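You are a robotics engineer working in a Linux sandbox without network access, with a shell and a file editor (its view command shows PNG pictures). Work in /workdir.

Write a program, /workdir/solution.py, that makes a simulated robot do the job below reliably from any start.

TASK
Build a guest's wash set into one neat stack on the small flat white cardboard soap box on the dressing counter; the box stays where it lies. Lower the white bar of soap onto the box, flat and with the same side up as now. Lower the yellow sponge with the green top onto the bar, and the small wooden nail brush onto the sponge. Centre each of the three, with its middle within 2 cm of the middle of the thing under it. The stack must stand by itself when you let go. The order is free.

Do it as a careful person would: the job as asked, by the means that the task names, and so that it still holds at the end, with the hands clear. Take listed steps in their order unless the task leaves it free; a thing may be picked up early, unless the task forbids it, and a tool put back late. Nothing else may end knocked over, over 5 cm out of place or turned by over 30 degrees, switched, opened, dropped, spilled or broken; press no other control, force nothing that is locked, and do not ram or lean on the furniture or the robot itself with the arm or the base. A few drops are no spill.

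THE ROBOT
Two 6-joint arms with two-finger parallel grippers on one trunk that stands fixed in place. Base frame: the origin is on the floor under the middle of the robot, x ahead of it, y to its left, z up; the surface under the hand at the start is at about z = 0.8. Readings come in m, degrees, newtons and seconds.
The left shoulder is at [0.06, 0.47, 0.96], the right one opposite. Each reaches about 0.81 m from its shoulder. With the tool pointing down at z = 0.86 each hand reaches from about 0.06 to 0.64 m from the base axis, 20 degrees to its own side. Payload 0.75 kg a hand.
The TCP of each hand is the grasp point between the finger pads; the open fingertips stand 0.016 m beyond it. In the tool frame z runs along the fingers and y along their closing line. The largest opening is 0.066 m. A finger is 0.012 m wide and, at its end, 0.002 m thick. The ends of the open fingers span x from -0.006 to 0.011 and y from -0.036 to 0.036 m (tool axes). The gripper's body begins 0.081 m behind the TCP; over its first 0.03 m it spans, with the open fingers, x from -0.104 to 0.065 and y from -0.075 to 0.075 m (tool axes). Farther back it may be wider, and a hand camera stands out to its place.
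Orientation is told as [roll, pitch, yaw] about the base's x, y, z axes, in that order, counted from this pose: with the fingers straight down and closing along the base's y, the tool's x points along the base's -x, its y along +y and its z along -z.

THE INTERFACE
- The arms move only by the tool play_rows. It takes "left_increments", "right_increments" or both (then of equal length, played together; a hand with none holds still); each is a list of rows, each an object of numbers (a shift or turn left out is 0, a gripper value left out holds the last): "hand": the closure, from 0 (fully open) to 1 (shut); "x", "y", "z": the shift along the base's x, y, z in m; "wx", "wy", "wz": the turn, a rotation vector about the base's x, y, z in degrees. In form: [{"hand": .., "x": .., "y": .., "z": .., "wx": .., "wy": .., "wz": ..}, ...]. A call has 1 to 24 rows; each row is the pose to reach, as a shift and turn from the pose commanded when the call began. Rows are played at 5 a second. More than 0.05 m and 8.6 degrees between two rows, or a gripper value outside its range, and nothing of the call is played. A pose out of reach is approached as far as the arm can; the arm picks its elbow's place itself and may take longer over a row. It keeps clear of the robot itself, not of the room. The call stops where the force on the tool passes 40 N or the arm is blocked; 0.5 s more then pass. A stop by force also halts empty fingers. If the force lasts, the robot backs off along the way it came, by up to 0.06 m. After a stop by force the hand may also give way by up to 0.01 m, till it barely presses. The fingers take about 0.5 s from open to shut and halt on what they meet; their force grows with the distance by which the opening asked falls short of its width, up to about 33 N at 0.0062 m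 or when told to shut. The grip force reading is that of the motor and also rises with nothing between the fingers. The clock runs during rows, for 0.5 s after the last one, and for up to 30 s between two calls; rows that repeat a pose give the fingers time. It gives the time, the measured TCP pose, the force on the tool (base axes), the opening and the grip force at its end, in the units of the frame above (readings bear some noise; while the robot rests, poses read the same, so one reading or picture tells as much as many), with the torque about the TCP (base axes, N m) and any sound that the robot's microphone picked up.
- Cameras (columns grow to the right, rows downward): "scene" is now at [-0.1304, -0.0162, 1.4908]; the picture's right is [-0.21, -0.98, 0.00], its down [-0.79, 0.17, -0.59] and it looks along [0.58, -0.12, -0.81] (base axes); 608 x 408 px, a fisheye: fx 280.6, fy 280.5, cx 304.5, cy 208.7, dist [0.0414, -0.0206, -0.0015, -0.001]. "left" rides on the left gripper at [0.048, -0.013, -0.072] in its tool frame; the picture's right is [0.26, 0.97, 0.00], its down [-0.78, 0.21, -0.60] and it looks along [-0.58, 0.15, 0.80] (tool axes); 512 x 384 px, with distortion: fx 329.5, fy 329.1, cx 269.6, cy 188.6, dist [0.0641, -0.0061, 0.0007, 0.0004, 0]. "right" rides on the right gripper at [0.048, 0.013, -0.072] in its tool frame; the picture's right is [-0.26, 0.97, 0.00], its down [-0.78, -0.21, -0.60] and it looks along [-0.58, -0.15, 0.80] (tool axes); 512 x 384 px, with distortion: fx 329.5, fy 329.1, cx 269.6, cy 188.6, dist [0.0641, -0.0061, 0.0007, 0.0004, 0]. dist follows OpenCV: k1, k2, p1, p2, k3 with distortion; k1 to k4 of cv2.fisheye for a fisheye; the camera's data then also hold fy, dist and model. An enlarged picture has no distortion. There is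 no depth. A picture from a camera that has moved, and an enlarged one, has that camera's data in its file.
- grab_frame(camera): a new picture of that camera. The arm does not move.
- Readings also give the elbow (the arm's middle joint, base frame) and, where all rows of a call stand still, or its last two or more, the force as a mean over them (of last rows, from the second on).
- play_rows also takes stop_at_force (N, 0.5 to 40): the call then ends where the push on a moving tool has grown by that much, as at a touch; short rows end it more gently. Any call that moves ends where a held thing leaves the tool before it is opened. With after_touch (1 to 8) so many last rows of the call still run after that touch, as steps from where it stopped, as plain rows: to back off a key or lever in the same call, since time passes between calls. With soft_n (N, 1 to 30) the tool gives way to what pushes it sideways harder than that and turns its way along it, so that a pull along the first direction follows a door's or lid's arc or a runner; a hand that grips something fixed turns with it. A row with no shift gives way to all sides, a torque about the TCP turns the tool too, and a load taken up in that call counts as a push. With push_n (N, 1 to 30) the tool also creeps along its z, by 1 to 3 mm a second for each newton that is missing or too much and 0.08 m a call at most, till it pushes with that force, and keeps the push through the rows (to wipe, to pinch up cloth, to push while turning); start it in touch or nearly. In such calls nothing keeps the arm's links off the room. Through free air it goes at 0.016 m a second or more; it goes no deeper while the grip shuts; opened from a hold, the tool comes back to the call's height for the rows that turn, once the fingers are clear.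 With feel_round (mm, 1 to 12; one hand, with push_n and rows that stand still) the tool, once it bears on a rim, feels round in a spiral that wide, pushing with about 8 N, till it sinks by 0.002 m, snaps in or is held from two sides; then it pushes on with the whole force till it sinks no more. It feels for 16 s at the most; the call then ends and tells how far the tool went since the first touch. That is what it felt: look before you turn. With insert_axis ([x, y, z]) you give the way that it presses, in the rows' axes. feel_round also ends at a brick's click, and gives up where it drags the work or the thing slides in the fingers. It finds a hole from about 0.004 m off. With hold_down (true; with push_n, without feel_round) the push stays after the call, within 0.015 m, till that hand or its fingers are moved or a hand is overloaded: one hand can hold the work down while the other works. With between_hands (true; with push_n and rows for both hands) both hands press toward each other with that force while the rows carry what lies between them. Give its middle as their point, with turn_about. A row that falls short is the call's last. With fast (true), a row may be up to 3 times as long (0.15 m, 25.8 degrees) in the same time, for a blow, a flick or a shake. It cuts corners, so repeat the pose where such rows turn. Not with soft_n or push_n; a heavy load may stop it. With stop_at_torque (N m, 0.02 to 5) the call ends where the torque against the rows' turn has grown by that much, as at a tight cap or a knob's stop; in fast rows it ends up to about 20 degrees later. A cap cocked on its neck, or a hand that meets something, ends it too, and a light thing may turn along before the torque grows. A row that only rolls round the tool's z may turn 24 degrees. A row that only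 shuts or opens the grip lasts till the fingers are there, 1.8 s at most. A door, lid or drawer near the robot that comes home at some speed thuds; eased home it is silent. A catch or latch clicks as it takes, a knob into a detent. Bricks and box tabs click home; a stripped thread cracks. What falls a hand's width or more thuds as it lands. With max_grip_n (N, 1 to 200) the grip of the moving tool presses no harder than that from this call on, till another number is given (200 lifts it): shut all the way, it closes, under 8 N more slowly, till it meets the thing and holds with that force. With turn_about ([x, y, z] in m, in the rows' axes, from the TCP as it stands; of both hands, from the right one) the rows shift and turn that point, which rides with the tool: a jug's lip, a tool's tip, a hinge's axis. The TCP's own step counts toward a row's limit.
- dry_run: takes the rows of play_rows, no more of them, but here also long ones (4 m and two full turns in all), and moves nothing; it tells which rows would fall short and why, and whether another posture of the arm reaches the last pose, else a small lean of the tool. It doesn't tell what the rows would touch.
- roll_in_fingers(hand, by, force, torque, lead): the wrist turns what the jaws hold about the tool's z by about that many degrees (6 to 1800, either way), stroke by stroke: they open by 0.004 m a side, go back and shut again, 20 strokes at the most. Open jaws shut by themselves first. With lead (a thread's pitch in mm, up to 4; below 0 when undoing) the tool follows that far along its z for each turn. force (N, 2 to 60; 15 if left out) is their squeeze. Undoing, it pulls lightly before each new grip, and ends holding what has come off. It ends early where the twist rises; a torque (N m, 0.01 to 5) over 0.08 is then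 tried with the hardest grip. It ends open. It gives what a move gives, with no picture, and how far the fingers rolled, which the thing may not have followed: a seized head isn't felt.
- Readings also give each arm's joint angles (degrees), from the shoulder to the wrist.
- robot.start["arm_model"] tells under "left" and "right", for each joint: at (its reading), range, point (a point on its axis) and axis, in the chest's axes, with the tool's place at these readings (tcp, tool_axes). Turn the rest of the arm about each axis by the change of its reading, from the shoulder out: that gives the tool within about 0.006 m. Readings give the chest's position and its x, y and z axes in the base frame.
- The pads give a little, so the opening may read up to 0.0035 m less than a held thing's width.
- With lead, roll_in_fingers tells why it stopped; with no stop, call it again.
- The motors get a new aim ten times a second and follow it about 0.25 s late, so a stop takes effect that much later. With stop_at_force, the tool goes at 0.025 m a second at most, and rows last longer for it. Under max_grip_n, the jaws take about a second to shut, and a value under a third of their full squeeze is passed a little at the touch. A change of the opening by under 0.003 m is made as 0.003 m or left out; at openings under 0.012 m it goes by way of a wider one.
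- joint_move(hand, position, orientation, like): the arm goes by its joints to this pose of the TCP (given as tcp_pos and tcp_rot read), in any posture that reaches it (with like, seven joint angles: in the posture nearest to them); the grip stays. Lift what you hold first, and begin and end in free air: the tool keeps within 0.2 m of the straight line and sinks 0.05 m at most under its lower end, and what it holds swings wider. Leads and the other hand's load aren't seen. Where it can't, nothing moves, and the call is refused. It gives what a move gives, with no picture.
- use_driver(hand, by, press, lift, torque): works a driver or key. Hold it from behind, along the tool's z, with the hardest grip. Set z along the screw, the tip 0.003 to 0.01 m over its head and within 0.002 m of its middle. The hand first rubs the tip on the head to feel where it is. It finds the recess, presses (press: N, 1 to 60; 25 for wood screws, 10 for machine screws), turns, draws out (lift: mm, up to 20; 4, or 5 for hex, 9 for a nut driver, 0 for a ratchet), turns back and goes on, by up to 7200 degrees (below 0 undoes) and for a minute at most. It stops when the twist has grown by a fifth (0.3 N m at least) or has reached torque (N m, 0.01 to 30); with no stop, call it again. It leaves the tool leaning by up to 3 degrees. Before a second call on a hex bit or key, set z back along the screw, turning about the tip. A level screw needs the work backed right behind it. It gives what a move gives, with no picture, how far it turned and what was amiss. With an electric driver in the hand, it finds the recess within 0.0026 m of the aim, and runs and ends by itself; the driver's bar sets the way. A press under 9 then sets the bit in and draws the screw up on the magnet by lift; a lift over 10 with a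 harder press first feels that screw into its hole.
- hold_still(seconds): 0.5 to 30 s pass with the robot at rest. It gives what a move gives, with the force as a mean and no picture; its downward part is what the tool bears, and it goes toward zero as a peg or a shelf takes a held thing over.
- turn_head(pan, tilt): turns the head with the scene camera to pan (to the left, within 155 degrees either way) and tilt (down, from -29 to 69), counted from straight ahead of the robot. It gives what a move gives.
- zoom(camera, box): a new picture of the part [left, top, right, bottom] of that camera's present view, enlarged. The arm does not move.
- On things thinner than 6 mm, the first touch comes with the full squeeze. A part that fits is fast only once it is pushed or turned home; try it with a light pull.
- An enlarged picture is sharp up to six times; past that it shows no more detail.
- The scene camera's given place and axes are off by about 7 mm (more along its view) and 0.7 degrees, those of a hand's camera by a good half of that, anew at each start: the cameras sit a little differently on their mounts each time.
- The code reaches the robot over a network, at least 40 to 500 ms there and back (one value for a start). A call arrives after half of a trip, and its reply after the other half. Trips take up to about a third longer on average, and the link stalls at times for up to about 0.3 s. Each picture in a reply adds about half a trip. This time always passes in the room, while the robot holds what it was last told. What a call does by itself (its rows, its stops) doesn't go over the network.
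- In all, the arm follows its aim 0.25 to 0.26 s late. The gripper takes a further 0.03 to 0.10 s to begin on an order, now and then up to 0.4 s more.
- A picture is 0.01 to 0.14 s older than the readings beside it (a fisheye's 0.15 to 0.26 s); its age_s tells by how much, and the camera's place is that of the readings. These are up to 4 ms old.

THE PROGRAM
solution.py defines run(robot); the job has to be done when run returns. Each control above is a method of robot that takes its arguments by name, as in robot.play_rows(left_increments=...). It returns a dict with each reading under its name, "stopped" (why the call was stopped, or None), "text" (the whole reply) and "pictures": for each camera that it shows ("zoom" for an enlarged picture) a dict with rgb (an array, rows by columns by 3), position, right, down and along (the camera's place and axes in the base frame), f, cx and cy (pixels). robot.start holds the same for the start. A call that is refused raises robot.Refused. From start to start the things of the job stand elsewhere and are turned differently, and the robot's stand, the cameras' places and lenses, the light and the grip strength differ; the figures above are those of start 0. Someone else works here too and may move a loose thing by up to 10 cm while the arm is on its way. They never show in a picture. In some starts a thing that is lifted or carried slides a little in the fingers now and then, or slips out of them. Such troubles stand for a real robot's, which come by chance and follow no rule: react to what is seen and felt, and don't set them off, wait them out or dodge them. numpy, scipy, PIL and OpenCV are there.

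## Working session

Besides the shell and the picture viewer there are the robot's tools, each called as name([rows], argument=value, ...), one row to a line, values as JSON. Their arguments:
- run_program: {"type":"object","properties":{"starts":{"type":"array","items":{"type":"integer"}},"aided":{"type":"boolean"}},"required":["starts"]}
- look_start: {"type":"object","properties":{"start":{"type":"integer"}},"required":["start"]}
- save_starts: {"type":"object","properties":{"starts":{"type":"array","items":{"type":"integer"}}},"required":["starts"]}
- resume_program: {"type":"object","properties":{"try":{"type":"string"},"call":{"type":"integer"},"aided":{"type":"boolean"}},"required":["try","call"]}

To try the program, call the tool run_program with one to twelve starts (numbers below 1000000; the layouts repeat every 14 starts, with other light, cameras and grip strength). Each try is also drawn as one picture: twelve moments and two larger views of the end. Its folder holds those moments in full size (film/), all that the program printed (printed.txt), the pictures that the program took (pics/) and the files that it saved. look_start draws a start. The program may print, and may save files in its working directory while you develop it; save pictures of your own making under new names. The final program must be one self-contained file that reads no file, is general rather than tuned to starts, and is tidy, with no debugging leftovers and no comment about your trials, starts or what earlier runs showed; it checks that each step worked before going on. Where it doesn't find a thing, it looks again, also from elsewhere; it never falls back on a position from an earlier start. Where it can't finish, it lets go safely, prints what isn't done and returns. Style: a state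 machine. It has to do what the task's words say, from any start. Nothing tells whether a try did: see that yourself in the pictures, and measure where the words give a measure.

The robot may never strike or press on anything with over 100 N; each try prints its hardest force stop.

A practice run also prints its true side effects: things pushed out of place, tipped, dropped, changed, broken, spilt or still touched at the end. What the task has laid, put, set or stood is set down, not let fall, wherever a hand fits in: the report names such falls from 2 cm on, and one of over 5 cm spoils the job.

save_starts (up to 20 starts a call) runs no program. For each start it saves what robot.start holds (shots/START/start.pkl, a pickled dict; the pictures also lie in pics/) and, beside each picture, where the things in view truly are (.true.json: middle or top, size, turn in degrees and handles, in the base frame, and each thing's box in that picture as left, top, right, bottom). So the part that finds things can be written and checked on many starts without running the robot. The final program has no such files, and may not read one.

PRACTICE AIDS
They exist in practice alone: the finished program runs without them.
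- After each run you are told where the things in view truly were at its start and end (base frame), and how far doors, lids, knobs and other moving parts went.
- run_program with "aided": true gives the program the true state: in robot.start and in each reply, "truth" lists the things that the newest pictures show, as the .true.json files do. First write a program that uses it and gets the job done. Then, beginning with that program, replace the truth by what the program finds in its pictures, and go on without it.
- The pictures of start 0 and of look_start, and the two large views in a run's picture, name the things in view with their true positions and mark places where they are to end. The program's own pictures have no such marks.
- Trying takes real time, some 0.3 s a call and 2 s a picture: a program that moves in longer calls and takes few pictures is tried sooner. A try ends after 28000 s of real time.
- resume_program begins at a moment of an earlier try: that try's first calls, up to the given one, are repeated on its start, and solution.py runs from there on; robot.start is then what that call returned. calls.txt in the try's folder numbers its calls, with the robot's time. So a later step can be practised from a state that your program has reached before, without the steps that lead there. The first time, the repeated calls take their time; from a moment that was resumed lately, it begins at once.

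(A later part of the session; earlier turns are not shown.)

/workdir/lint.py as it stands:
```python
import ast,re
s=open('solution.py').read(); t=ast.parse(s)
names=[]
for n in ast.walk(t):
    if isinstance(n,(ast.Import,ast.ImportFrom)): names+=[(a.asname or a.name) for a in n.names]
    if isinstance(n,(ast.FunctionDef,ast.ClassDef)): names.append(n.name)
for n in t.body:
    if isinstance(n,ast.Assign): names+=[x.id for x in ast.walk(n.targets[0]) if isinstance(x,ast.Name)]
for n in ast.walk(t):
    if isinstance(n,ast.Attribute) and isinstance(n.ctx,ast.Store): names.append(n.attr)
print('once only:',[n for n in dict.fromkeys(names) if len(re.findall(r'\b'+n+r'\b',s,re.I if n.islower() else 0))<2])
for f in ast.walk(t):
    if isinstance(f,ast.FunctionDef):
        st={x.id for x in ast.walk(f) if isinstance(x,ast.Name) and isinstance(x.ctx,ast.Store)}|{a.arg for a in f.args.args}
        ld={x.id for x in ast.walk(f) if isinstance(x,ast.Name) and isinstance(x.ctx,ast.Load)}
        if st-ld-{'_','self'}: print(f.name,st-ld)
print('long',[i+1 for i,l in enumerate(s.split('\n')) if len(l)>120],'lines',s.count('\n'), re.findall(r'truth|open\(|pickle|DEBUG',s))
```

```bash
cd /workdir && ls && python3 lint.py && wc -l solution.py && md5sum solution.py && cat t_end.py && cat t_face.py
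```

```text
_all.py
col.py
cu.pkl
cu.py
data.py
debug.py
dev.py
ed.py
err.pkl
ev.py
exp1.py
exp10.py
exp11.py
exp12.py
exp13.py
exp14.py
exp15.py
exp2.py
exp3.py
exp4.py
exp5.py
exp6.py
exp7.py
exp8.py
exp9.py
final_v22.py
items.pkl
lib0.py
lib1.py
lint.py
mk.sh
mkx.sh
off.pkl
pics
rp.py
runs
shots
sm.py
soapA.pkl
soapB.pkl
soapC.pkl
solution.py
src
src_v1
src_v20
src_v21
src_v22
src_v23
src_v24
start0
t1.py
t_33.py
t_aim.py
t_b.py
t_b2.py
t_cl.py
t_cu.py
t_cu2.py
t_cu3.py
t_cu4.py
t_cu5.py
t_cu6.py
t_dbg.py
t_dr.py
t_dr2.py
t_end.py
t_err.py
t_face.py
t_fall.py
t_find.py
t_finger.py
t_fol.py
t_g.py
t_g2.py
t_gap.py
t_gl.py
t_gl2.py
t_ink.py
t_ink2.py
t_j.py
t_joint.py
t_let.py
t_let2.py
t_low.py
t_low2.py
t_mp.py
t_mp2.py
t_off.py
t_plan.py
t_po.py
t_reg.py
t_reg2.py
t_rel.py
t_ridge.py
t_rz.py
t_s1.py
t_seat.py
t_seat2.py
t_seat3.py
t_seat4.py
t_sg.py
t_sh.py
t_shape.py
t_shape2.py
t_slip.py
t_soap.py
t_sp.py
t_stk.py
t_survey.py
t_sv.py
t_sv2.py
t_tr.py
t_v.py
t_z.py
tl.py
tr.py
v
vw.py
once only: []
long [] lines 1625 []
1625 solution.py
9c02f021afaa40b258eb0ad2a6ee4ff6  solution.py
import sys,glob,json,numpy as np,cv2
from PIL import Image, ImageDraw
import solution as S
tiles=[]
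for r in sorted(sum([glob.glob(f'runs/{p}_*') for p in sys.argv[1:]],[])):
    f=sorted(glob.glob(r+'/pics/*zoom*.png'))[-1]
    im=np.array(Image.open(f).convert('RGB'))
    d=json.load(open(f[:-4]+'.json')); d['rgb']=im
    v=S.View(d); m=cv2.blur(v.maps['yellow'],(45,45))*cv2.blur(v.maps['green'],(45,45)); y,x=np.unravel_index(m.argmax(),m.shape)
    t=Image.fromarray(im).crop((x-80,y-80,x+80,y+100)).resize((320,360),Image.LANCZOS)
    ImageDraw.Draw(t).text((4,4),r[9:],fill=(255,0,0)); tiles.append(t)
W=5 if len(tiles)<=10 else 6; o=Image.new('RGB',(320*W,360*((len(tiles)+W-1)//W)))
for i,t in enumerate(tiles): o.paste(t,(320*(i%W),360*(i//W)))
o.save('v/ends.png')
import sys,glob,json,numpy as np,cv2
from PIL import Image, ImageDraw
import solution as S
BOX={56:(483,173),57:(489,145),58:(486,136),59:(433,138),60:(507,116),61:(497,147),62:(478,97),63:(416,115),64:(500,110),65:(412,70)}
tiles=[]
for r in sorted(sum([glob.glob(f'runs/{p}_*') for p in sys.argv[1:]],[])):
    n=int(r.split('start')[1]); b=np.array([*BOX[n],864])/1e3; best=None
    for f in sorted(glob.glob(r+'/pics/*left.png')):
        d=json.load(open(f[:-4]+'.json'))
        dist=np.linalg.norm(np.array(d['position'])-b)
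        if not 0.09<dist<0.22: continue
        d['rgb']=np.array(Image.open(f).convert('RGB')); v=S.View(d); x,y=v.project(b)
        if not(40<x<470 and 30<y<350): continue
        sl=np.s_[max(int(y)-60,0):int(y)+60,max(int(x)-60,0):int(x)+60]
        if v.maps['sponge'][sl].mean()<0.03 and v.maps['dark'][sl].mean()<0.5 and v.maps['wood'][sl].mean()<0.1: best=(f,d['rgb'],x,y)
    f,im,x,y=best
    t=Image.fromarray(im).crop((x-130,y-130,x+130,y+130)).resize((320,320),Image.LANCZOS)
    ImageDraw.Draw(t).text((4,4),r[9:]+' '+f[-12:],fill=(255,0,0)); tiles.append(t)
W=5; o=Image.new('RGB',(320*W,320*((len(tiles)+W-1)//W)))
for i,t in enumerate(tiles): o.paste(t,(320*(i%W),320*(i//W)))
o.save('v/face.png')
```

run_program(starts=[88,89,90,91,92,93,94,95,96,97], aided=false)

```text
start 88: the program ran to its end; ended at 406 s after 299 calls; force stops 0; side effects: none; picture: runs/037_start88/film.png
truly, at the start (base frame, m): bar of soap middle [0.518, 0.018, 0.815], turned 0.0 degrees; soap box middle [0.507, 0.116, 0.817], turned 149.0 degrees; sponge middle [0.467, 0.239, 0.816]; nail brush middle [0.416, -0.106, 0.817], turned 0.0 degrees; pink hair roller middle [0.655, -0.615, 0.834], turned -90.0 degrees; pink hair roller middle [0.67, -0.55, 0.834], turned -90.0 degrees; top right drawer middle [0.542, -0.65, 0.668], slid to 0.0 (shut 0.0, open 0.41); lid middle [0.675, -0.425, 0.848], turned -80.0 degrees; hand mirror middle [0.692, -0.75, 0.806], turned -48.0 degrees; body butter jar middle [0.675, -0.425, 0.825], turned -80.0 degrees
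truly, at the end (base frame, m): bar of soap middle [0.507, 0.119, 0.849], turned -21.0 degrees; soap box middle [0.507, 0.116, 0.817], turned 149.0 degrees; sponge middle [0.512, 0.125, 0.879]; nail brush middle [0.512, 0.127, 0.912], turned 158.0 degrees; lid middle [0.675, -0.425, 0.848], turned -80.0 degrees; powder brush middle [0.7, 0.39, 0.873], turned -90.0 degrees; body butter jar middle [0.675, -0.425, 0.825], turned -80.0 degrees; pink hair roller middle [0.67, -0.55, 0.834], turned -90.0 degrees; pink hair roller middle [0.655, -0.615, 0.834], turned -90.0 degrees
truly, parts that move: top right drawer slides from 0 (shut) to 410 (open) mm: 0 at the start, 0 to 0 on the way, 0 at the end; top middle drawer slides from 0 (shut) to 410 (open) mm: 0 at the start, 0 to 0 on the way, 0 at the end; dryer switch slides from 0 (shut) to 14 (open) mm: -0 at the start, -0 to -0 on the way, -0 at the end; wide counter drawer slides from 0 (shut) to 410 (open) mm: 0 at the start, 0 to 0 on the way, 0 at the end; cleaner start key slides from 0 (shut) to 2 (open) mm: -0 at the start, -0 to -0 on the way, -0 at the end; jewelry cleaner lid turns from 0 (shut) to 104 (open) degrees: -0 at the start, -0 to -0 on the way, -0 at the end; second middle drawer slides from 0 (shut) to 410 (open) mm: 0 at the start, 0 to 0 on the way, 0 at the end; toothbrush button slides from 0 (shut) to 2 (open) mm: -0 at the start, -0 to -0 on the way, -0 at the end
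The stack stands.

start 89: the program ran to its end; ended at 414 s after 299 calls; force stops 0; side effects: none; picture: runs/037_start89/film.png
truly, at the start (base frame, m): bar of soap middle [0.437, -0.055, 0.815], turned 0.0 degrees; soap box middle [0.497, 0.147, 0.817], turned 102.0 degrees; sponge middle [0.361, 0.099, 0.816]; nail brush middle [0.368, 0.029, 0.817], turned 0.0 degrees; silver bangle middle [0.585, -0.135, 0.806], turned -90.0 degrees; gold ring middle [0.62, -0.02, 0.807], turned -90.0 degrees; trinket dish middle [0.62, -0.02, 0.809], turned -90.0 degrees; wide counter drawer middle [0.491, -0.19, 0.685], slid to 0.0 (shut 0.0, open 0.41); comb middle [0.64, -0.265, 0.802], turned -52.0 degrees; dryer switch middle [0.652, 0.171, 0.847], slid to -0.0 (shut 0.0, open 0.014)
truly, at the end (base frame, m): bar of soap middle [0.497, 0.145, 0.849], turned 103.0 degrees; soap box middle [0.497, 0.147, 0.817], turned 103.0 degrees; sponge middle [0.49, 0.147, 0.879]; nail brush middle [0.487, 0.15, 0.912], turned -59.0 degrees; lid middle [0.625, -0.425, 0.848], turned -80.0 degrees; powder brush middle [0.65, 0.39, 0.873], turned -90.0 degrees; body butter jar middle [0.625, -0.425, 0.825], turned -80.0 degrees; pink hair roller middle [0.62, -0.55, 0.834], turned -90.0 degrees; pink hair roller middle [0.605, -0.615, 0.834], turned -90.0 degrees; toothbrush head middle [0.714, -0.395, 0.992], turned -90.0 degrees; top middle drawer middle [0.492, 0.28, 0.667], slid to 0.0 (shut 0.0, open 0.41); comb middle [0.64, -0.265, 0.802], turned -52.0 degrees
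truly, parts that move: wide counter drawer slides from 0 (shut) to 410 (open) mm: 0 at the start, 0 to 0 on the way, 0 at the end; dryer switch slides from 0 (shut) to 14 (open) mm: -0 at the start, -0 to -0 on the way, -0 at the end; top middle drawer slides from 0 (shut) to 410 (open) mm: 0 at the start, 0 to 0 on the way, 0 at the end; toothbrush button slides from 0 (shut) to 2 (open) mm: -0 at the start, -0 to -0 on the way, -0 at the end; cleaner start key slides from 0 (shut) to 2 (open) mm: -0 at the start, -0 to -0 on the way, -0 at the end; jewelry cleaner lid turns from 0 (shut) to 104 (open) degrees: -0 at the start, -0 to -0 on the way, -0 at the end; second middle drawer slides from 0 (shut) to 410 (open) mm: 0 at the start, 0 to 0 on the way, 0 at the end
The stack stands.

start 90: the program ran to its end; ended at 502 s after 370 calls; force stops 0; side effects: none; picture: runs/037_start90/film.png
truly, at the start (base frame, m): bar of soap middle [0.448, -0.116, 0.815], turned 0.0 degrees; soap box middle [0.478, 0.097, 0.817], turned 5.0 degrees; sponge middle [0.358, 0.15, 0.816]; nail brush middle [0.34, -0.056, 0.817], turned 0.0 degrees; silver bangle middle [0.585, -0.135, 0.806], turned -90.0 degrees; wide counter drawer middle [0.491, -0.19, 0.685], slid to 0.0 (shut 0.0, open 0.41); gold ring middle [0.62, -0.02, 0.807], turned -90.0 degrees; trinket dish middle [0.62, -0.02, 0.809], turned -90.0 degrees; comb middle [0.64, -0.265, 0.802], turned -52.0 degrees; dryer switch middle [0.652, 0.171, 0.847], slid to -0.0 (shut 0.0, open 0.014); powder brush middle [0.65, 0.39, 0.873], turned -90.0 degrees
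truly, at the end (base frame, m): bar of soap middle [0.476, 0.095, 0.849], turned -174.0 degrees; soap box middle [0.478, 0.097, 0.817], turned 5.0 degrees; sponge middle [0.473, 0.096, 0.88]; nail brush middle [0.473, 0.095, 0.912], turned 27.0 degrees; lid middle [0.625, -0.425, 0.848], turned -80.0 degrees; powder brush middle [0.65, 0.39, 0.873], turned -90.0 degrees; body butter jar middle [0.625, -0.425, 0.825], turned -80.0 degrees; pink hair roller middle [0.62, -0.55, 0.834], turned -90.0 degrees; pink hair roller middle [0.605, -0.615, 0.834], turned -90.0 degrees; toothbrush head middle [0.714, -0.395, 0.992], turned -90.0 degrees; comb middle [0.64, -0.265, 0.802], turned -52.0 degrees; electric toothbrush middle [0.715, -0.395, 0.884], turned -90.0 degrees; top middle drawer middle [0.492, 0.28, 0.667], slid to 0.0 (shut 0.0, open 0.41)
truly, parts that move: wide counter drawer slides from 0 (shut) to 410 (open) mm: 0 at the start, 0 to 0 on the way, 0 at the end; dryer switch slides from 0 (shut) to 14 (open) mm: -0 at the start, -0 to -0 on the way, -0 at the end; top middle drawer slides from 0 (shut) to 410 (open) mm: 0 at the start, 0 to 0 on the way, 0 at the end; cleaner start key slides from 0 (shut) to 2 (open) mm: -0 at the start, -0 to -0 on the way, -0 at the end; jewelry cleaner lid turns from 0 (shut) to 104 (open) degrees: -0 at the start, -0 to -0 on the way, -0 at the end; second middle drawer slides from 0 (shut) to 410 (open) mm: 0 at the start, 0 to 0 on the way, 0 at the end
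CARRY: a move was stopped: stopped in row 1 (left hand): the held thing left the tool; the commanded pose is now the measured one
The stack stands.

start 91: the program ran to its end; ended at 313 s after 226 calls; force stops 0; side effects: none; picture: runs/037_start91/film.png
truly, at the start (base frame, m): bar of soap middle [0.498, 0.005, 0.815], turned 0.0 degrees; soap box middle [0.416, 0.115, 0.817], turned 166.0 degrees; sponge middle [0.429, 0.208, 0.816]; nail brush middle [0.321, 0.028, 0.817], turned 0.0 degrees; powder brush middle [0.65, 0.39, 0.873], turned -90.0 degrees; pink hair roller middle [0.605, -0.615, 0.834], turned -90.0 degrees; dryer switch middle [0.652, 0.171, 0.847], slid to -0.0 (shut 0.0, open 0.014); pink hair roller middle [0.62, -0.55, 0.834], turned -90.0 degrees; top middle drawer middle [0.492, 0.28, 0.667], slid to 0.0 (shut 0.0, open 0.41); lid middle [0.625, -0.425, 0.848], turned -80.0 degrees; top right drawer middle [0.492, -0.65, 0.668], slid to 0.0 (shut 0.0, open 0.41); hand mirror middle [0.642, -0.75, 0.806], turned -48.0 degrees; plum hair dryer middle [0.687, 0.227, 0.833], turned -90.0 degrees; roller heater switch middle [0.735, -0.674, 0.862], slid to 0.0 (shut 0.0, open 0.018); body butter jar middle [0.625, -0.425, 0.825], turned -80.0 degrees; toothbrush head middle [0.714, -0.395, 0.992], turned -90.0 degrees
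truly, at the end (base frame, m): bar of soap middle [0.416, 0.116, 0.849], turned -14.0 degrees; soap box middle [0.416, 0.115, 0.817], turned 166.0 degrees; sponge middle [0.411, 0.118, 0.88]; nail brush middle [0.41, 0.129, 0.912], turned -16.0 degrees; lid middle [0.625, -0.425, 0.848], turned -80.0 degrees; powder brush middle [0.65, 0.39, 0.873], turned -90.0 degrees; body butter jar middle [0.625, -0.425, 0.825], turned -80.0 degrees; pink hair roller middle [0.62, -0.55, 0.834], turned -90.0 degrees; pink hair roller middle [0.605, -0.615, 0.834], turned -90.0 degrees; toothbrush head middle [0.714, -0.395, 0.992], turned -90.0 degrees; toothbrush button middle [0.7, -0.395, 0.904], slid to -0.0 (shut 0.0, open 0.002); top middle drawer middle [0.492, 0.28, 0.667], slid to 0.0 (shut 0.0, open 0.41); comb middle [0.64, -0.265, 0.802], turned -52.0 degrees; electric toothbrush middle [0.715, -0.395, 0.884], turned -90.0 degrees
truly, parts that move: dryer switch slides from 0 (shut) to 14 (open) mm: -0 at the start, -0 to -0 on the way, -0 at the end; top middle drawer slides from 0 (shut) to 410 (open) mm: 0 at the start, 0 to 0 on the way, 0 at the end; top right drawer slides from 0 (shut) to 410 (open) mm: 0 at the start, 0 to 0 on the way, 0 at the end; roller heater switch slides from 0 (shut) to 18 (open) mm: 0 at the start, 0 to 0 on the way, 0 at the end; toothbrush button slides from 0 (shut) to 2 (open) mm: -0 at the start, -0 to -0 on the way, -0 at the end; wide counter drawer slides from 0 (shut) to 410 (open) mm: 0 at the start, 0 to 0 on the way, 0 at the end; cleaner start key slides from 0 (shut) to 2 (open) mm: -0 at the start, -0 to -0 on the way, -0 at the end; jewelry cleaner lid turns from 0 (shut) to 104 (open) degrees: -0 at the start, -0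 to -0 on the way, -0 at the end
The stack stands.

start 92: the program ran to its end; ended at 509 s after 300 calls; force stops 0; side effects: none; picture: runs/037_start92/film.png
truly, at the start (base frame, m): bar of soap middle [0.493, -0.02, 0.815], turned 0.0 degrees; soap box middle [0.5, 0.11, 0.817], turned -90.0 degrees; sponge middle [0.409, 0.195, 0.816]; nail brush middle [0.331, -0.007, 0.817], turned 0.0 degrees; silver bangle middle [0.585, -0.135, 0.806], turned -90.0 degrees; gold ring middle [0.62, -0.02, 0.807], turned -90.0 degrees; trinket dish middle [0.62, -0.02, 0.809], turned -90.0 degrees; wide counter drawer middle [0.491, -0.19, 0.685], slid to 0.0 (shut 0.0, open 0.41); dryer switch middle [0.652, 0.171, 0.847], slid to -0.0 (shut 0.0, open 0.014); comb middle [0.64, -0.265, 0.802], turned -52.0 degrees
truly, at the end (base frame, m): bar of soap middle [0.499, 0.109, 0.849], turned -90.0 degrees; soap box middle [0.5, 0.11, 0.817], turned -90.0 degrees; sponge middle [0.496, 0.109, 0.88]; nail brush middle [0.498, 0.109, 0.912], turned -115.0 degrees; lid middle [0.625, -0.425, 0.848], turned -80.0 degrees; powder brush middle [0.65, 0.39, 0.873], turned -90.0 degrees; body butter jar middle [0.625, -0.425, 0.825], turned -80.0 degrees; pink hair roller middle [0.62, -0.55, 0.834], turned -90.0 degrees; pink hair roller middle [0.605, -0.615, 0.834], turned -90.0 degrees; toothbrush head middle [0.714, -0.395, 0.992], turned -90.0 degrees; toothbrush button middle [0.7, -0.395, 0.904], slid to -0.0 (shut 0.0, open 0.002); top middle drawer middle [0.492, 0.28, 0.667], slid to 0.0 (shut 0.0, open 0.41); comb middle [0.64, -0.265, 0.802], turned -52.0 degrees; electric toothbrush middle [0.715, -0.395, 0.884], turned -90.0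 degrees
truly, parts that move: wide counter drawer slides from 0 (shut) to 410 (open) mm: 0 at the start, 0 to 0 on the way, 0 at the end; dryer switch slides from 0 (shut) to 14 (open) mm: -0 at the start, -0 to -0 on the way, -0 at the end; top middle drawer slides from 0 (shut) to 410 (open) mm: 0 at the start, 0 to 0 on the way, 0 at the end; toothbrush button slides from 0 (shut) to 2 (open) mm: -0 at the start, -0 to -0 on the way, -0 at the end; cleaner start key slides from 0 (shut) to 2 (open) mm: -0 at the start, -0 to -0 on the way, -0 at the end; jewelry cleaner lid turns from 0 (shut) to 104 (open) degrees: -0 at the start, -0 to -0 on the way, -0 at the end; second middle drawer slides from 0 (shut) to 410 (open) mm: 0 at the start, 0 to 0 on the way, 0 at the end
The stack stands.

start 93: the program ran to its end; ended at 418 s after 340 calls; force stops 0; side effects: none; picture: runs/037_start93/film.png
truly, at the start (base frame, m): bar of soap middle [0.486, -0.106, 0.815], turned 0.0 degrees; soap box middle [0.412, 0.07, 0.817], turned -169.0 degrees; sponge middle [0.39, 0.291, 0.816]; nail brush middle [0.361, 0.175, 0.817], turned 0.0 degrees; dryer switch middle [0.652, 0.221, 0.847], slid to -0.0 (shut 0.0, open 0.014); powder brush middle [0.65, 0.44, 0.873], turned -90.0 degrees; silver bangle middle [0.585, -0.085, 0.806], turned -90.0 degrees; top middle drawer middle [0.492, 0.33, 0.667], slid to 0.0 (shut 0.0, open 0.41); gold ring middle [0.62, 0.03, 0.807], turned -90.0 degrees; trinket dish middle [0.62, 0.03, 0.809], turned -90.0 degrees; wide counter drawer middle [0.491, -0.14, 0.685], slid to 0.0 (shut 0.0, open 0.41); plum hair dryer middle [0.687, 0.277, 0.833], turned -90.0 degrees
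truly, at the end (base frame, m): bar of soap middle [0.414, 0.067, 0.849], turned -169.0 degrees; soap box middle [0.412, 0.07, 0.817], turned -169.0 degrees; sponge middle [0.415, 0.072, 0.88]; nail brush middle [0.416, 0.066, 0.912], turned -175.0 degrees; lid middle [0.625, -0.375, 0.848], turned -80.0 degrees; powder brush middle [0.65, 0.44, 0.873], turned -90.0 degrees; pink hair roller middle [0.62, -0.5, 0.834], turned -90.0 degrees; body butter jar middle [0.625, -0.375, 0.825], turned -80.0 degrees; pink hair roller middle [0.605, -0.565, 0.834], turned -90.0 degrees; top middle drawer middle [0.492, 0.33, 0.667], slid to 0.0 (shut 0.0, open 0.41); toothbrush head middle [0.714, -0.345, 0.992], turned -90.0 degrees; toothbrush button middle [0.7, -0.345, 0.904], slid to -0.0 (shut 0.0, open 0.002); dryer switch middle [0.652, 0.221, 0.847], slid to -0.0 (shut 0.0, open 0.014)
truly, parts that move: dryer switch slides from 0 (shut) to 14 (open) mm: -0 at the start, -0 to -0 on the way, -0 at the end; top middle drawer slides from 0 (shut) to 410 (open) mm: 0 at the start, 0 to 0 on the way, 0 at the end; wide counter drawer slides from 0 (shut) to 410 (open) mm: 0 at the start, 0 to 0 on the way, 0 at the end; toothbrush button slides from 0 (shut) to 2 (open) mm: -0 at the start, -0 to -0 on the way, -0 at the end; cleaner start key slides from 0 (shut) to 2 (open) mm: -0 at the start, -0 to -0 on the way, -0 at the end; jewelry cleaner lid turns from 0 (shut) to 104 (open) degrees: -0 at the start, -0 to -0 on the way, -0 at the end; second middle drawer slides from 0 (shut) to 410 (open) mm: 0 at the start, 0 to 0 on the way, 0 at the end
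APPROACH: the brush has moved
The stack stands.

start 94: the program ran to its end; ended at 477 s after 381 calls; force stops 0; side effects: none; picture: runs/037_start94/film.png
truly, at the start (base frame, m): bar of soap middle [0.493, -0.039, 0.815], turned 0.0 degrees; soap box middle [0.359, 0.114, 0.817], turned 176.0 degrees; sponge middle [0.391, 0.261, 0.816]; nail brush middle [0.343, -0.051, 0.817], turned 0.0 degrees; silver bangle middle [0.585, -0.135, 0.806], turned -90.0 degrees; gold ring middle [0.62, -0.02, 0.807], turned -90.0 degrees; trinket dish middle [0.62, -0.02, 0.809], turned -90.0 degrees; wide counter drawer middle [0.491, -0.19, 0.685], slid to 0.0 (shut 0.0, open 0.41); comb middle [0.64, -0.265, 0.802], turned -52.0 degrees; dryer switch middle [0.652, 0.171, 0.847], slid to -0.0 (shut 0.0, open 0.014); powder brush middle [0.65, 0.39, 0.873], turned -90.0 degrees; top middle drawer middle [0.492, 0.28, 0.667], slid to 0.0 (shut 0.0, open 0.41)
truly, at the end (base frame, m): bar of soap middle [0.356, 0.113, 0.849], turned 176.0 degrees; soap box middle [0.359, 0.114, 0.817], turned 176.0 degrees; sponge middle [0.359, 0.116, 0.88]; nail brush middle [0.355, 0.115, 0.913], turned -8.0 degrees; lid middle [0.625, -0.425, 0.848], turned -80.0 degrees; powder brush middle [0.65, 0.39, 0.873], turned -90.0 degrees; body butter jar middle [0.625, -0.425, 0.825], turned -80.0 degrees; pink hair roller middle [0.62, -0.55, 0.834], turned -90.0 degrees; toothbrush head middle [0.714, -0.395, 0.992], turned -90.0 degrees; pink hair roller middle [0.605, -0.615, 0.834], turned -90.0 degrees; top middle drawer middle [0.492, 0.28, 0.667], slid to 0.0 (shut 0.0, open 0.41); comb middle [0.64, -0.265, 0.802], turned -52.0 degrees
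truly, parts that move: wide counter drawer slides from 0 (shut) to 410 (open) mm: 0 at the start, 0 to 0 on the way, 0 at the end; dryer switch slides from 0 (shut) to 14 (open) mm: -0 at the start, -0 to -0 on the way, -0 at the end; top middle drawer slides from 0 (shut) to 410 (open) mm: 0 at the start, 0 to 0 on the way, 0 at the end; cleaner start key slides from 0 (shut) to 2 (open) mm: -0 at the start, -0 to -0 on the way, -0 at the end; jewelry cleaner lid turns from 0 (shut) to 104 (open) degrees: -0 at the start, -0 to -0 on the way, -0 at the end; second middle drawer slides from 0 (shut) to 410 (open) mm: 0 at the start, 0 to 0 on the way, 0 at the end
CARRY: a move was stopped: stopped in row 9 (right hand): the held thing left the tool; the commanded pose is now the measured one
CARRY: a move was stopped: stopped in row 4 (right hand): the held thing left the tool; the commanded pose is now the measured one
The stack stands.

start 95: the program ran to its end; ended at 356 s after 280 calls; force stops 0; side effects: none; picture: runs/037_start95/film.png
truly, at the start (base frame, m): bar of soap middle [0.399, -0.025, 0.815], turned 0.0 degrees; soap box middle [0.465, 0.119, 0.817], turned 172.0 degrees; sponge middle [0.353, 0.139, 0.816]; nail brush middle [0.475, 0.047, 0.817], turned 0.0 degrees; dryer switch middle [0.652, 0.221, 0.847], slid to -0.0 (shut 0.0, open 0.014); silver bangle middle [0.585, -0.085, 0.806], turned -90.0 degrees; powder brush middle [0.65, 0.44, 0.873], turned -90.0 degrees; gold ring middle [0.62, 0.03, 0.807], turned -90.0 degrees; trinket dish middle [0.62, 0.03, 0.809], turned -90.0 degrees; top middle drawer middle [0.492, 0.33, 0.667], slid to 0.0 (shut 0.0, open 0.41); wide counter drawer middle [0.491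, -0.14, 0.685], slid to 0.0 (shut 0.0, open 0.41)
truly, at the end (base frame, m): bar of soap middle [0.466, 0.12, 0.849], turned -8.0 degrees; soap box middle [0.465, 0.119, 0.817], turned 172.0 degrees; sponge middle [0.462, 0.12, 0.88]; nail brush middle [0.458, 0.127, 0.912], turned -10.0 degrees; lid middle [0.625, -0.375, 0.848], turned -80.0 degrees; powder brush middle [0.65, 0.44, 0.873], turned -90.0 degrees; pink hair roller middle [0.62, -0.5, 0.834], turned -90.0 degrees; body butter jar middle [0.625, -0.375, 0.825], turned -80.0 degrees; pink hair roller middle [0.605, -0.565, 0.834], turned -90.0 degrees; top middle drawer middle [0.492, 0.33, 0.667], slid to 0.0 (shut 0.0, open 0.41); toothbrush head middle [0.714, -0.345, 0.992], turned -90.0 degrees; toothbrush button middle [0.7, -0.345, 0.904], slid to -0.0 (shut 0.0, open 0.002); dryer switch middle [0.652, 0.221, 0.847], slid to -0.0 (shut 0.0, open 0.014)
truly, parts that move: dryer switch slides from 0 (shut) to 14 (open) mm: -0 at the start, -0 to -0 on the way, -0 at the end; top middle drawer slides from 0 (shut) to 410 (open) mm: 0 at the start, 0 to 0 on the way, 0 at the end; wide counter drawer slides from 0 (shut) to 410 (open) mm: 0 at the start, 0 to 0 on the way, 0 at the end; toothbrush button slides from 0 (shut) to 2 (open) mm: -0 at the start, -0 to -0 on the way, -0 at the end; cleaner start key slides from 0 (shut) to 2 (open) mm: -0 at the start, -0 to -0 on the way, -0 at the end; jewelry cleaner lid turns from 0 (shut) to 104 (open) degrees: -0 at the start, -0 to -0 on the way, -0 at the end; second middle drawer slides from 0 (shut) to 410 (open) mm: 0 at the start, 0 to 0 on the way, 0 at the end
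The stack stands.

start 96: the program ran to its end; ended at 1293 s after 838 calls; force stops 3, the hardest at 40 N; side effects: none; picture: runs/037_start96/film.png
truly, at the start (base frame, m): bar of soap middle [0.415, 0.026, 0.815], turned 0.0 degrees; soap box middle [0.533, 0.174, 0.817], turned -120.0 degrees; sponge middle [0.408, 0.171, 0.816]; nail brush middle [0.429, -0.072, 0.817], turned 0.0 degrees; silver bangle middle [0.635, -0.085, 0.806], turned -90.0 degrees; wide counter drawer middle [0.541, -0.14, 0.685], slid to 0.0 (shut 0.0, open 0.41); gold ring middle [0.67, 0.03, 0.807], turned -90.0 degrees; trinket dish middle [0.67, 0.03, 0.809], turned -90.0 degrees; comb middle [0.69, -0.215, 0.802], turned -52.0 degrees
truly, at the end (base frame, m): bar of soap middle [0.532, 0.174, 0.849], turned -120.0 degrees; soap box middle [0.533, 0.174, 0.817], turned -120.0 degrees; sponge middle [0.532, 0.176, 0.88]; nail brush middle [0.449, -0.097, 0.818], turned 100.0 degrees; lid middle [0.675, -0.375, 0.848], turned -80.0 degrees; pink hair roller middle [0.67, -0.5, 0.834], turned -90.0 degrees; pink hair roller middle [0.655, -0.565, 0.834], turned -90.0 degrees; body butter jar middle [0.675, -0.375, 0.825], turned -80.0 degrees; powder brush middle [0.7, 0.44, 0.873], turned -90.0 degrees
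truly, parts that move: wide counter drawer slides from 0 (shut) to 410 (open) mm: 0 at the start, 0 to 0 on the way, 0 at the end; dryer switch slides from 0 (shut) to 14 (open) mm: -0 at the start, -0 to -0 on the way, -0 at the end; top middle drawer slides from 0 (shut) to 410 (open) mm: 0 at the start, 0 to 0 on the way, 0 at the end; cleaner start key slides from 0 (shut) to 2 (open) mm: -0 at the start, -0 to -0 on the way, -0 at the end; jewelry cleaner lid turns from 0 (shut) to 104 (open) degrees: -0 at the start, -0 to -0 on the way, -0 at the end; toothbrush button slides from 0 (shut) to 2 (open) mm: -0 at the start, -0 to -0 on the way, -0 at the end
CARRY: a move was stopped: stopped in row 5 (left hand): the held thing left the tool; the commanded pose is now the measured one
APPROACH: the brush is not where it was
APPROACH: the brush is not where it was
APPROACH: the left hand fell short
APPROACH: the brush is not where it was
APPROACH: the brush is not where it was
APPROACH: the brush is not where it was
APPROACH: the brush is not where it was
APPROACH: the brush is not where it was
RECOVER: a move was stopped: stopped in row 3 (left hand): the force on the tool passed its limit at 40 N (the readings are from after the stop); the commanded pose is now the measured one
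RECOVER: a move was stopped: stopped in row 3 (left hand): the force on the tool passed its limit at 40 N (the readings are from after the stop); the commanded pose is now the measured one
RECOVER: a move was stopped: stopped in row 1 (left hand): the force on the tool passed its limit at 40 N (the readings are from after the stop); the commanded pose is now the measured one
APPROACH: the brush is not where it was
APPROACH: the brush is not where it was
APPROACH: the brush is not where it was
APPROACH: the brush is not where it was
APPROACH: the brush is not where it was
Not done: brush

start 97: the program ran to its end; ended at 464 s after 319 calls; force stops 0; side effects: none; picture: runs/037_start97/film.png
truly, at the start (base frame, m): bar of soap middle [0.497, -0.058, 0.815], turned 0.0 degrees; soap box middle [0.478, 0.134, 0.817], turned 95.0 degrees; sponge middle [0.314, 0.242, 0.816]; nail brush middle [0.386, -0.03, 0.817], turned 0.0 degrees; dryer switch middle [0.652, 0.171, 0.847], slid to -0.0 (shut 0.0, open 0.014); powder brush middle [0.65, 0.39, 0.873], turned -90.0 degrees; silver bangle middle [0.585, -0.135, 0.806], turned -90.0 degrees; top middle drawer middle [0.492, 0.28, 0.667], slid to 0.0 (shut 0.0, open 0.41); gold ring middle [0.62, -0.02, 0.807], turned -90.0 degrees; trinket dish middle [0.62, -0.02, 0.809], turned -90.0 degrees; plum hair dryer middle [0.687, 0.227, 0.833], turned -90.0 degrees; wide counter drawer middle [0.491, -0.19, 0.685], slid to 0.0 (shut 0.0, open 0.41)
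truly, at the end (base frame, m): bar of soap middle [0.477, 0.134, 0.849], turned 96.0 degrees; soap box middle [0.478, 0.134, 0.817], turned 95.0 degrees; sponge middle [0.474, 0.138, 0.88]; nail brush middle [0.466, 0.136, 0.912], turned -85.0 degrees; lid middle [0.625, -0.425, 0.848], turned -80.0 degrees; powder brush middle [0.65, 0.39, 0.873], turned -90.0 degrees; body butter jar middle [0.625, -0.425, 0.825], turned -80.0 degrees; pink hair roller middle [0.62, -0.55, 0.834], turned -90.0 degrees; toothbrush head middle [0.714, -0.395, 0.992], turned -90.0 degrees; pink hair roller middle [0.605, -0.615, 0.834], turned -90.0 degrees; top middle drawer middle [0.492, 0.28, 0.667], slid to 0.0 (shut 0.0, open 0.41); comb middle [0.64, -0.265, 0.802], turned -52.0 degrees
truly, parts that move: dryer switch slides from 0 (shut) to 14 (open) mm: -0 at the start, -0 to -0 on the way, -0 at the end; top middle drawer slides from 0 (shut) to 410 (open) mm: 0 at the start, 0 to 0 on the way, 0 at the end; wide counter drawer slides from 0 (shut) to 410 (open) mm: 0 at the start, 0 to 0 on the way, 0 at the end; cleaner start key slides from 0 (shut) to 2 (open) mm: -0 at the start, -0 to -0 on the way, -0 at the end; jewelry cleaner lid turns from 0 (shut) to 104 (open) degrees: -0 at the start, -0 to -0 on the way, -0 at the end; second middle drawer slides from 0 (shut) to 410 (open) mm: 0 at the start, 0 to 0 on the way, 0 at the end
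GRASP: a move was stopped: stopped in row 3 (right hand): the held thing left the tool; the commanded pose is now the measured one
The stack stands.
```

View /workdir/runs/037_start96/film.png

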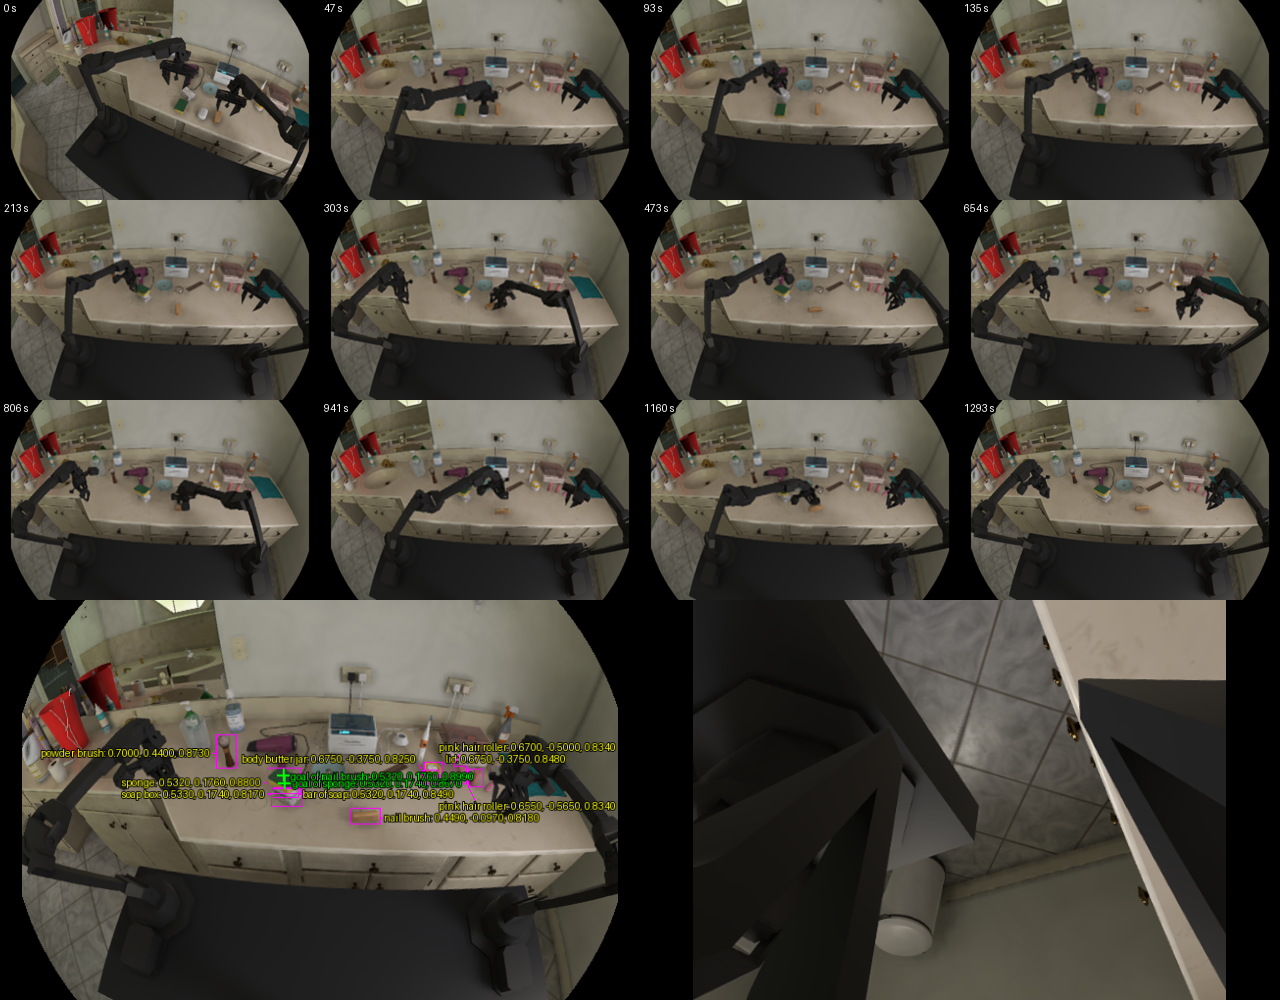

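```bash
cd /workdir && ls runs/037_start96 && ls runs/037_start96/pics | wc -l && head -5 runs/037_start96/calls.txt && grep -n -i "stop\|left the tool" runs/037_start96/calls.txt | cut -c1-200 | head -30; cat runs/037_start96/printed.txt
```

```text
calls.txt
film
film.png
pics
printed.txt
solution.py
264
1 3.8 s play_rows
2 4.8 s joint_move
3 4.9 s grab_frame
4 9.4 s play_rows
5 11.1 s play_rows
CARRY: a move was stopped: stopped in row 5 (left hand): the held thing left the tool; the commanded pose is now the measured one
APPROACH: the brush is not where it was
APPROACH: the brush is not where it was
APPROACH: the left hand fell short
APPROACH: the brush is not where it was
APPROACH: the brush is not where it was
APPROACH: the brush is not where it was
APPROACH: the brush is not where it was
APPROACH: the brush is not where it was
RECOVER: a move was stopped: stopped in row 3 (left hand): the force on the tool passed its limit at 40 N (the readings are from after the stop); the commanded pose is now the measured one
RECOVER: a move was stopped: stopped in row 3 (left hand): the force on the tool passed its limit at 40 N (the readings are from after the stop); the commanded pose is now the measured one
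RECOVER: a move was stopped: stopped in row 1 (left hand): the force on the tool passed its limit at 40 N (the readings are from after the stop); the commanded pose is now the measured one
APPROACH: the brush is not where it was
APPROACH: the brush is not where it was
APPROACH: the brush is not where it was
APPROACH: the brush is not where it was
APPROACH: the brush is not where it was
Not done: brush
```

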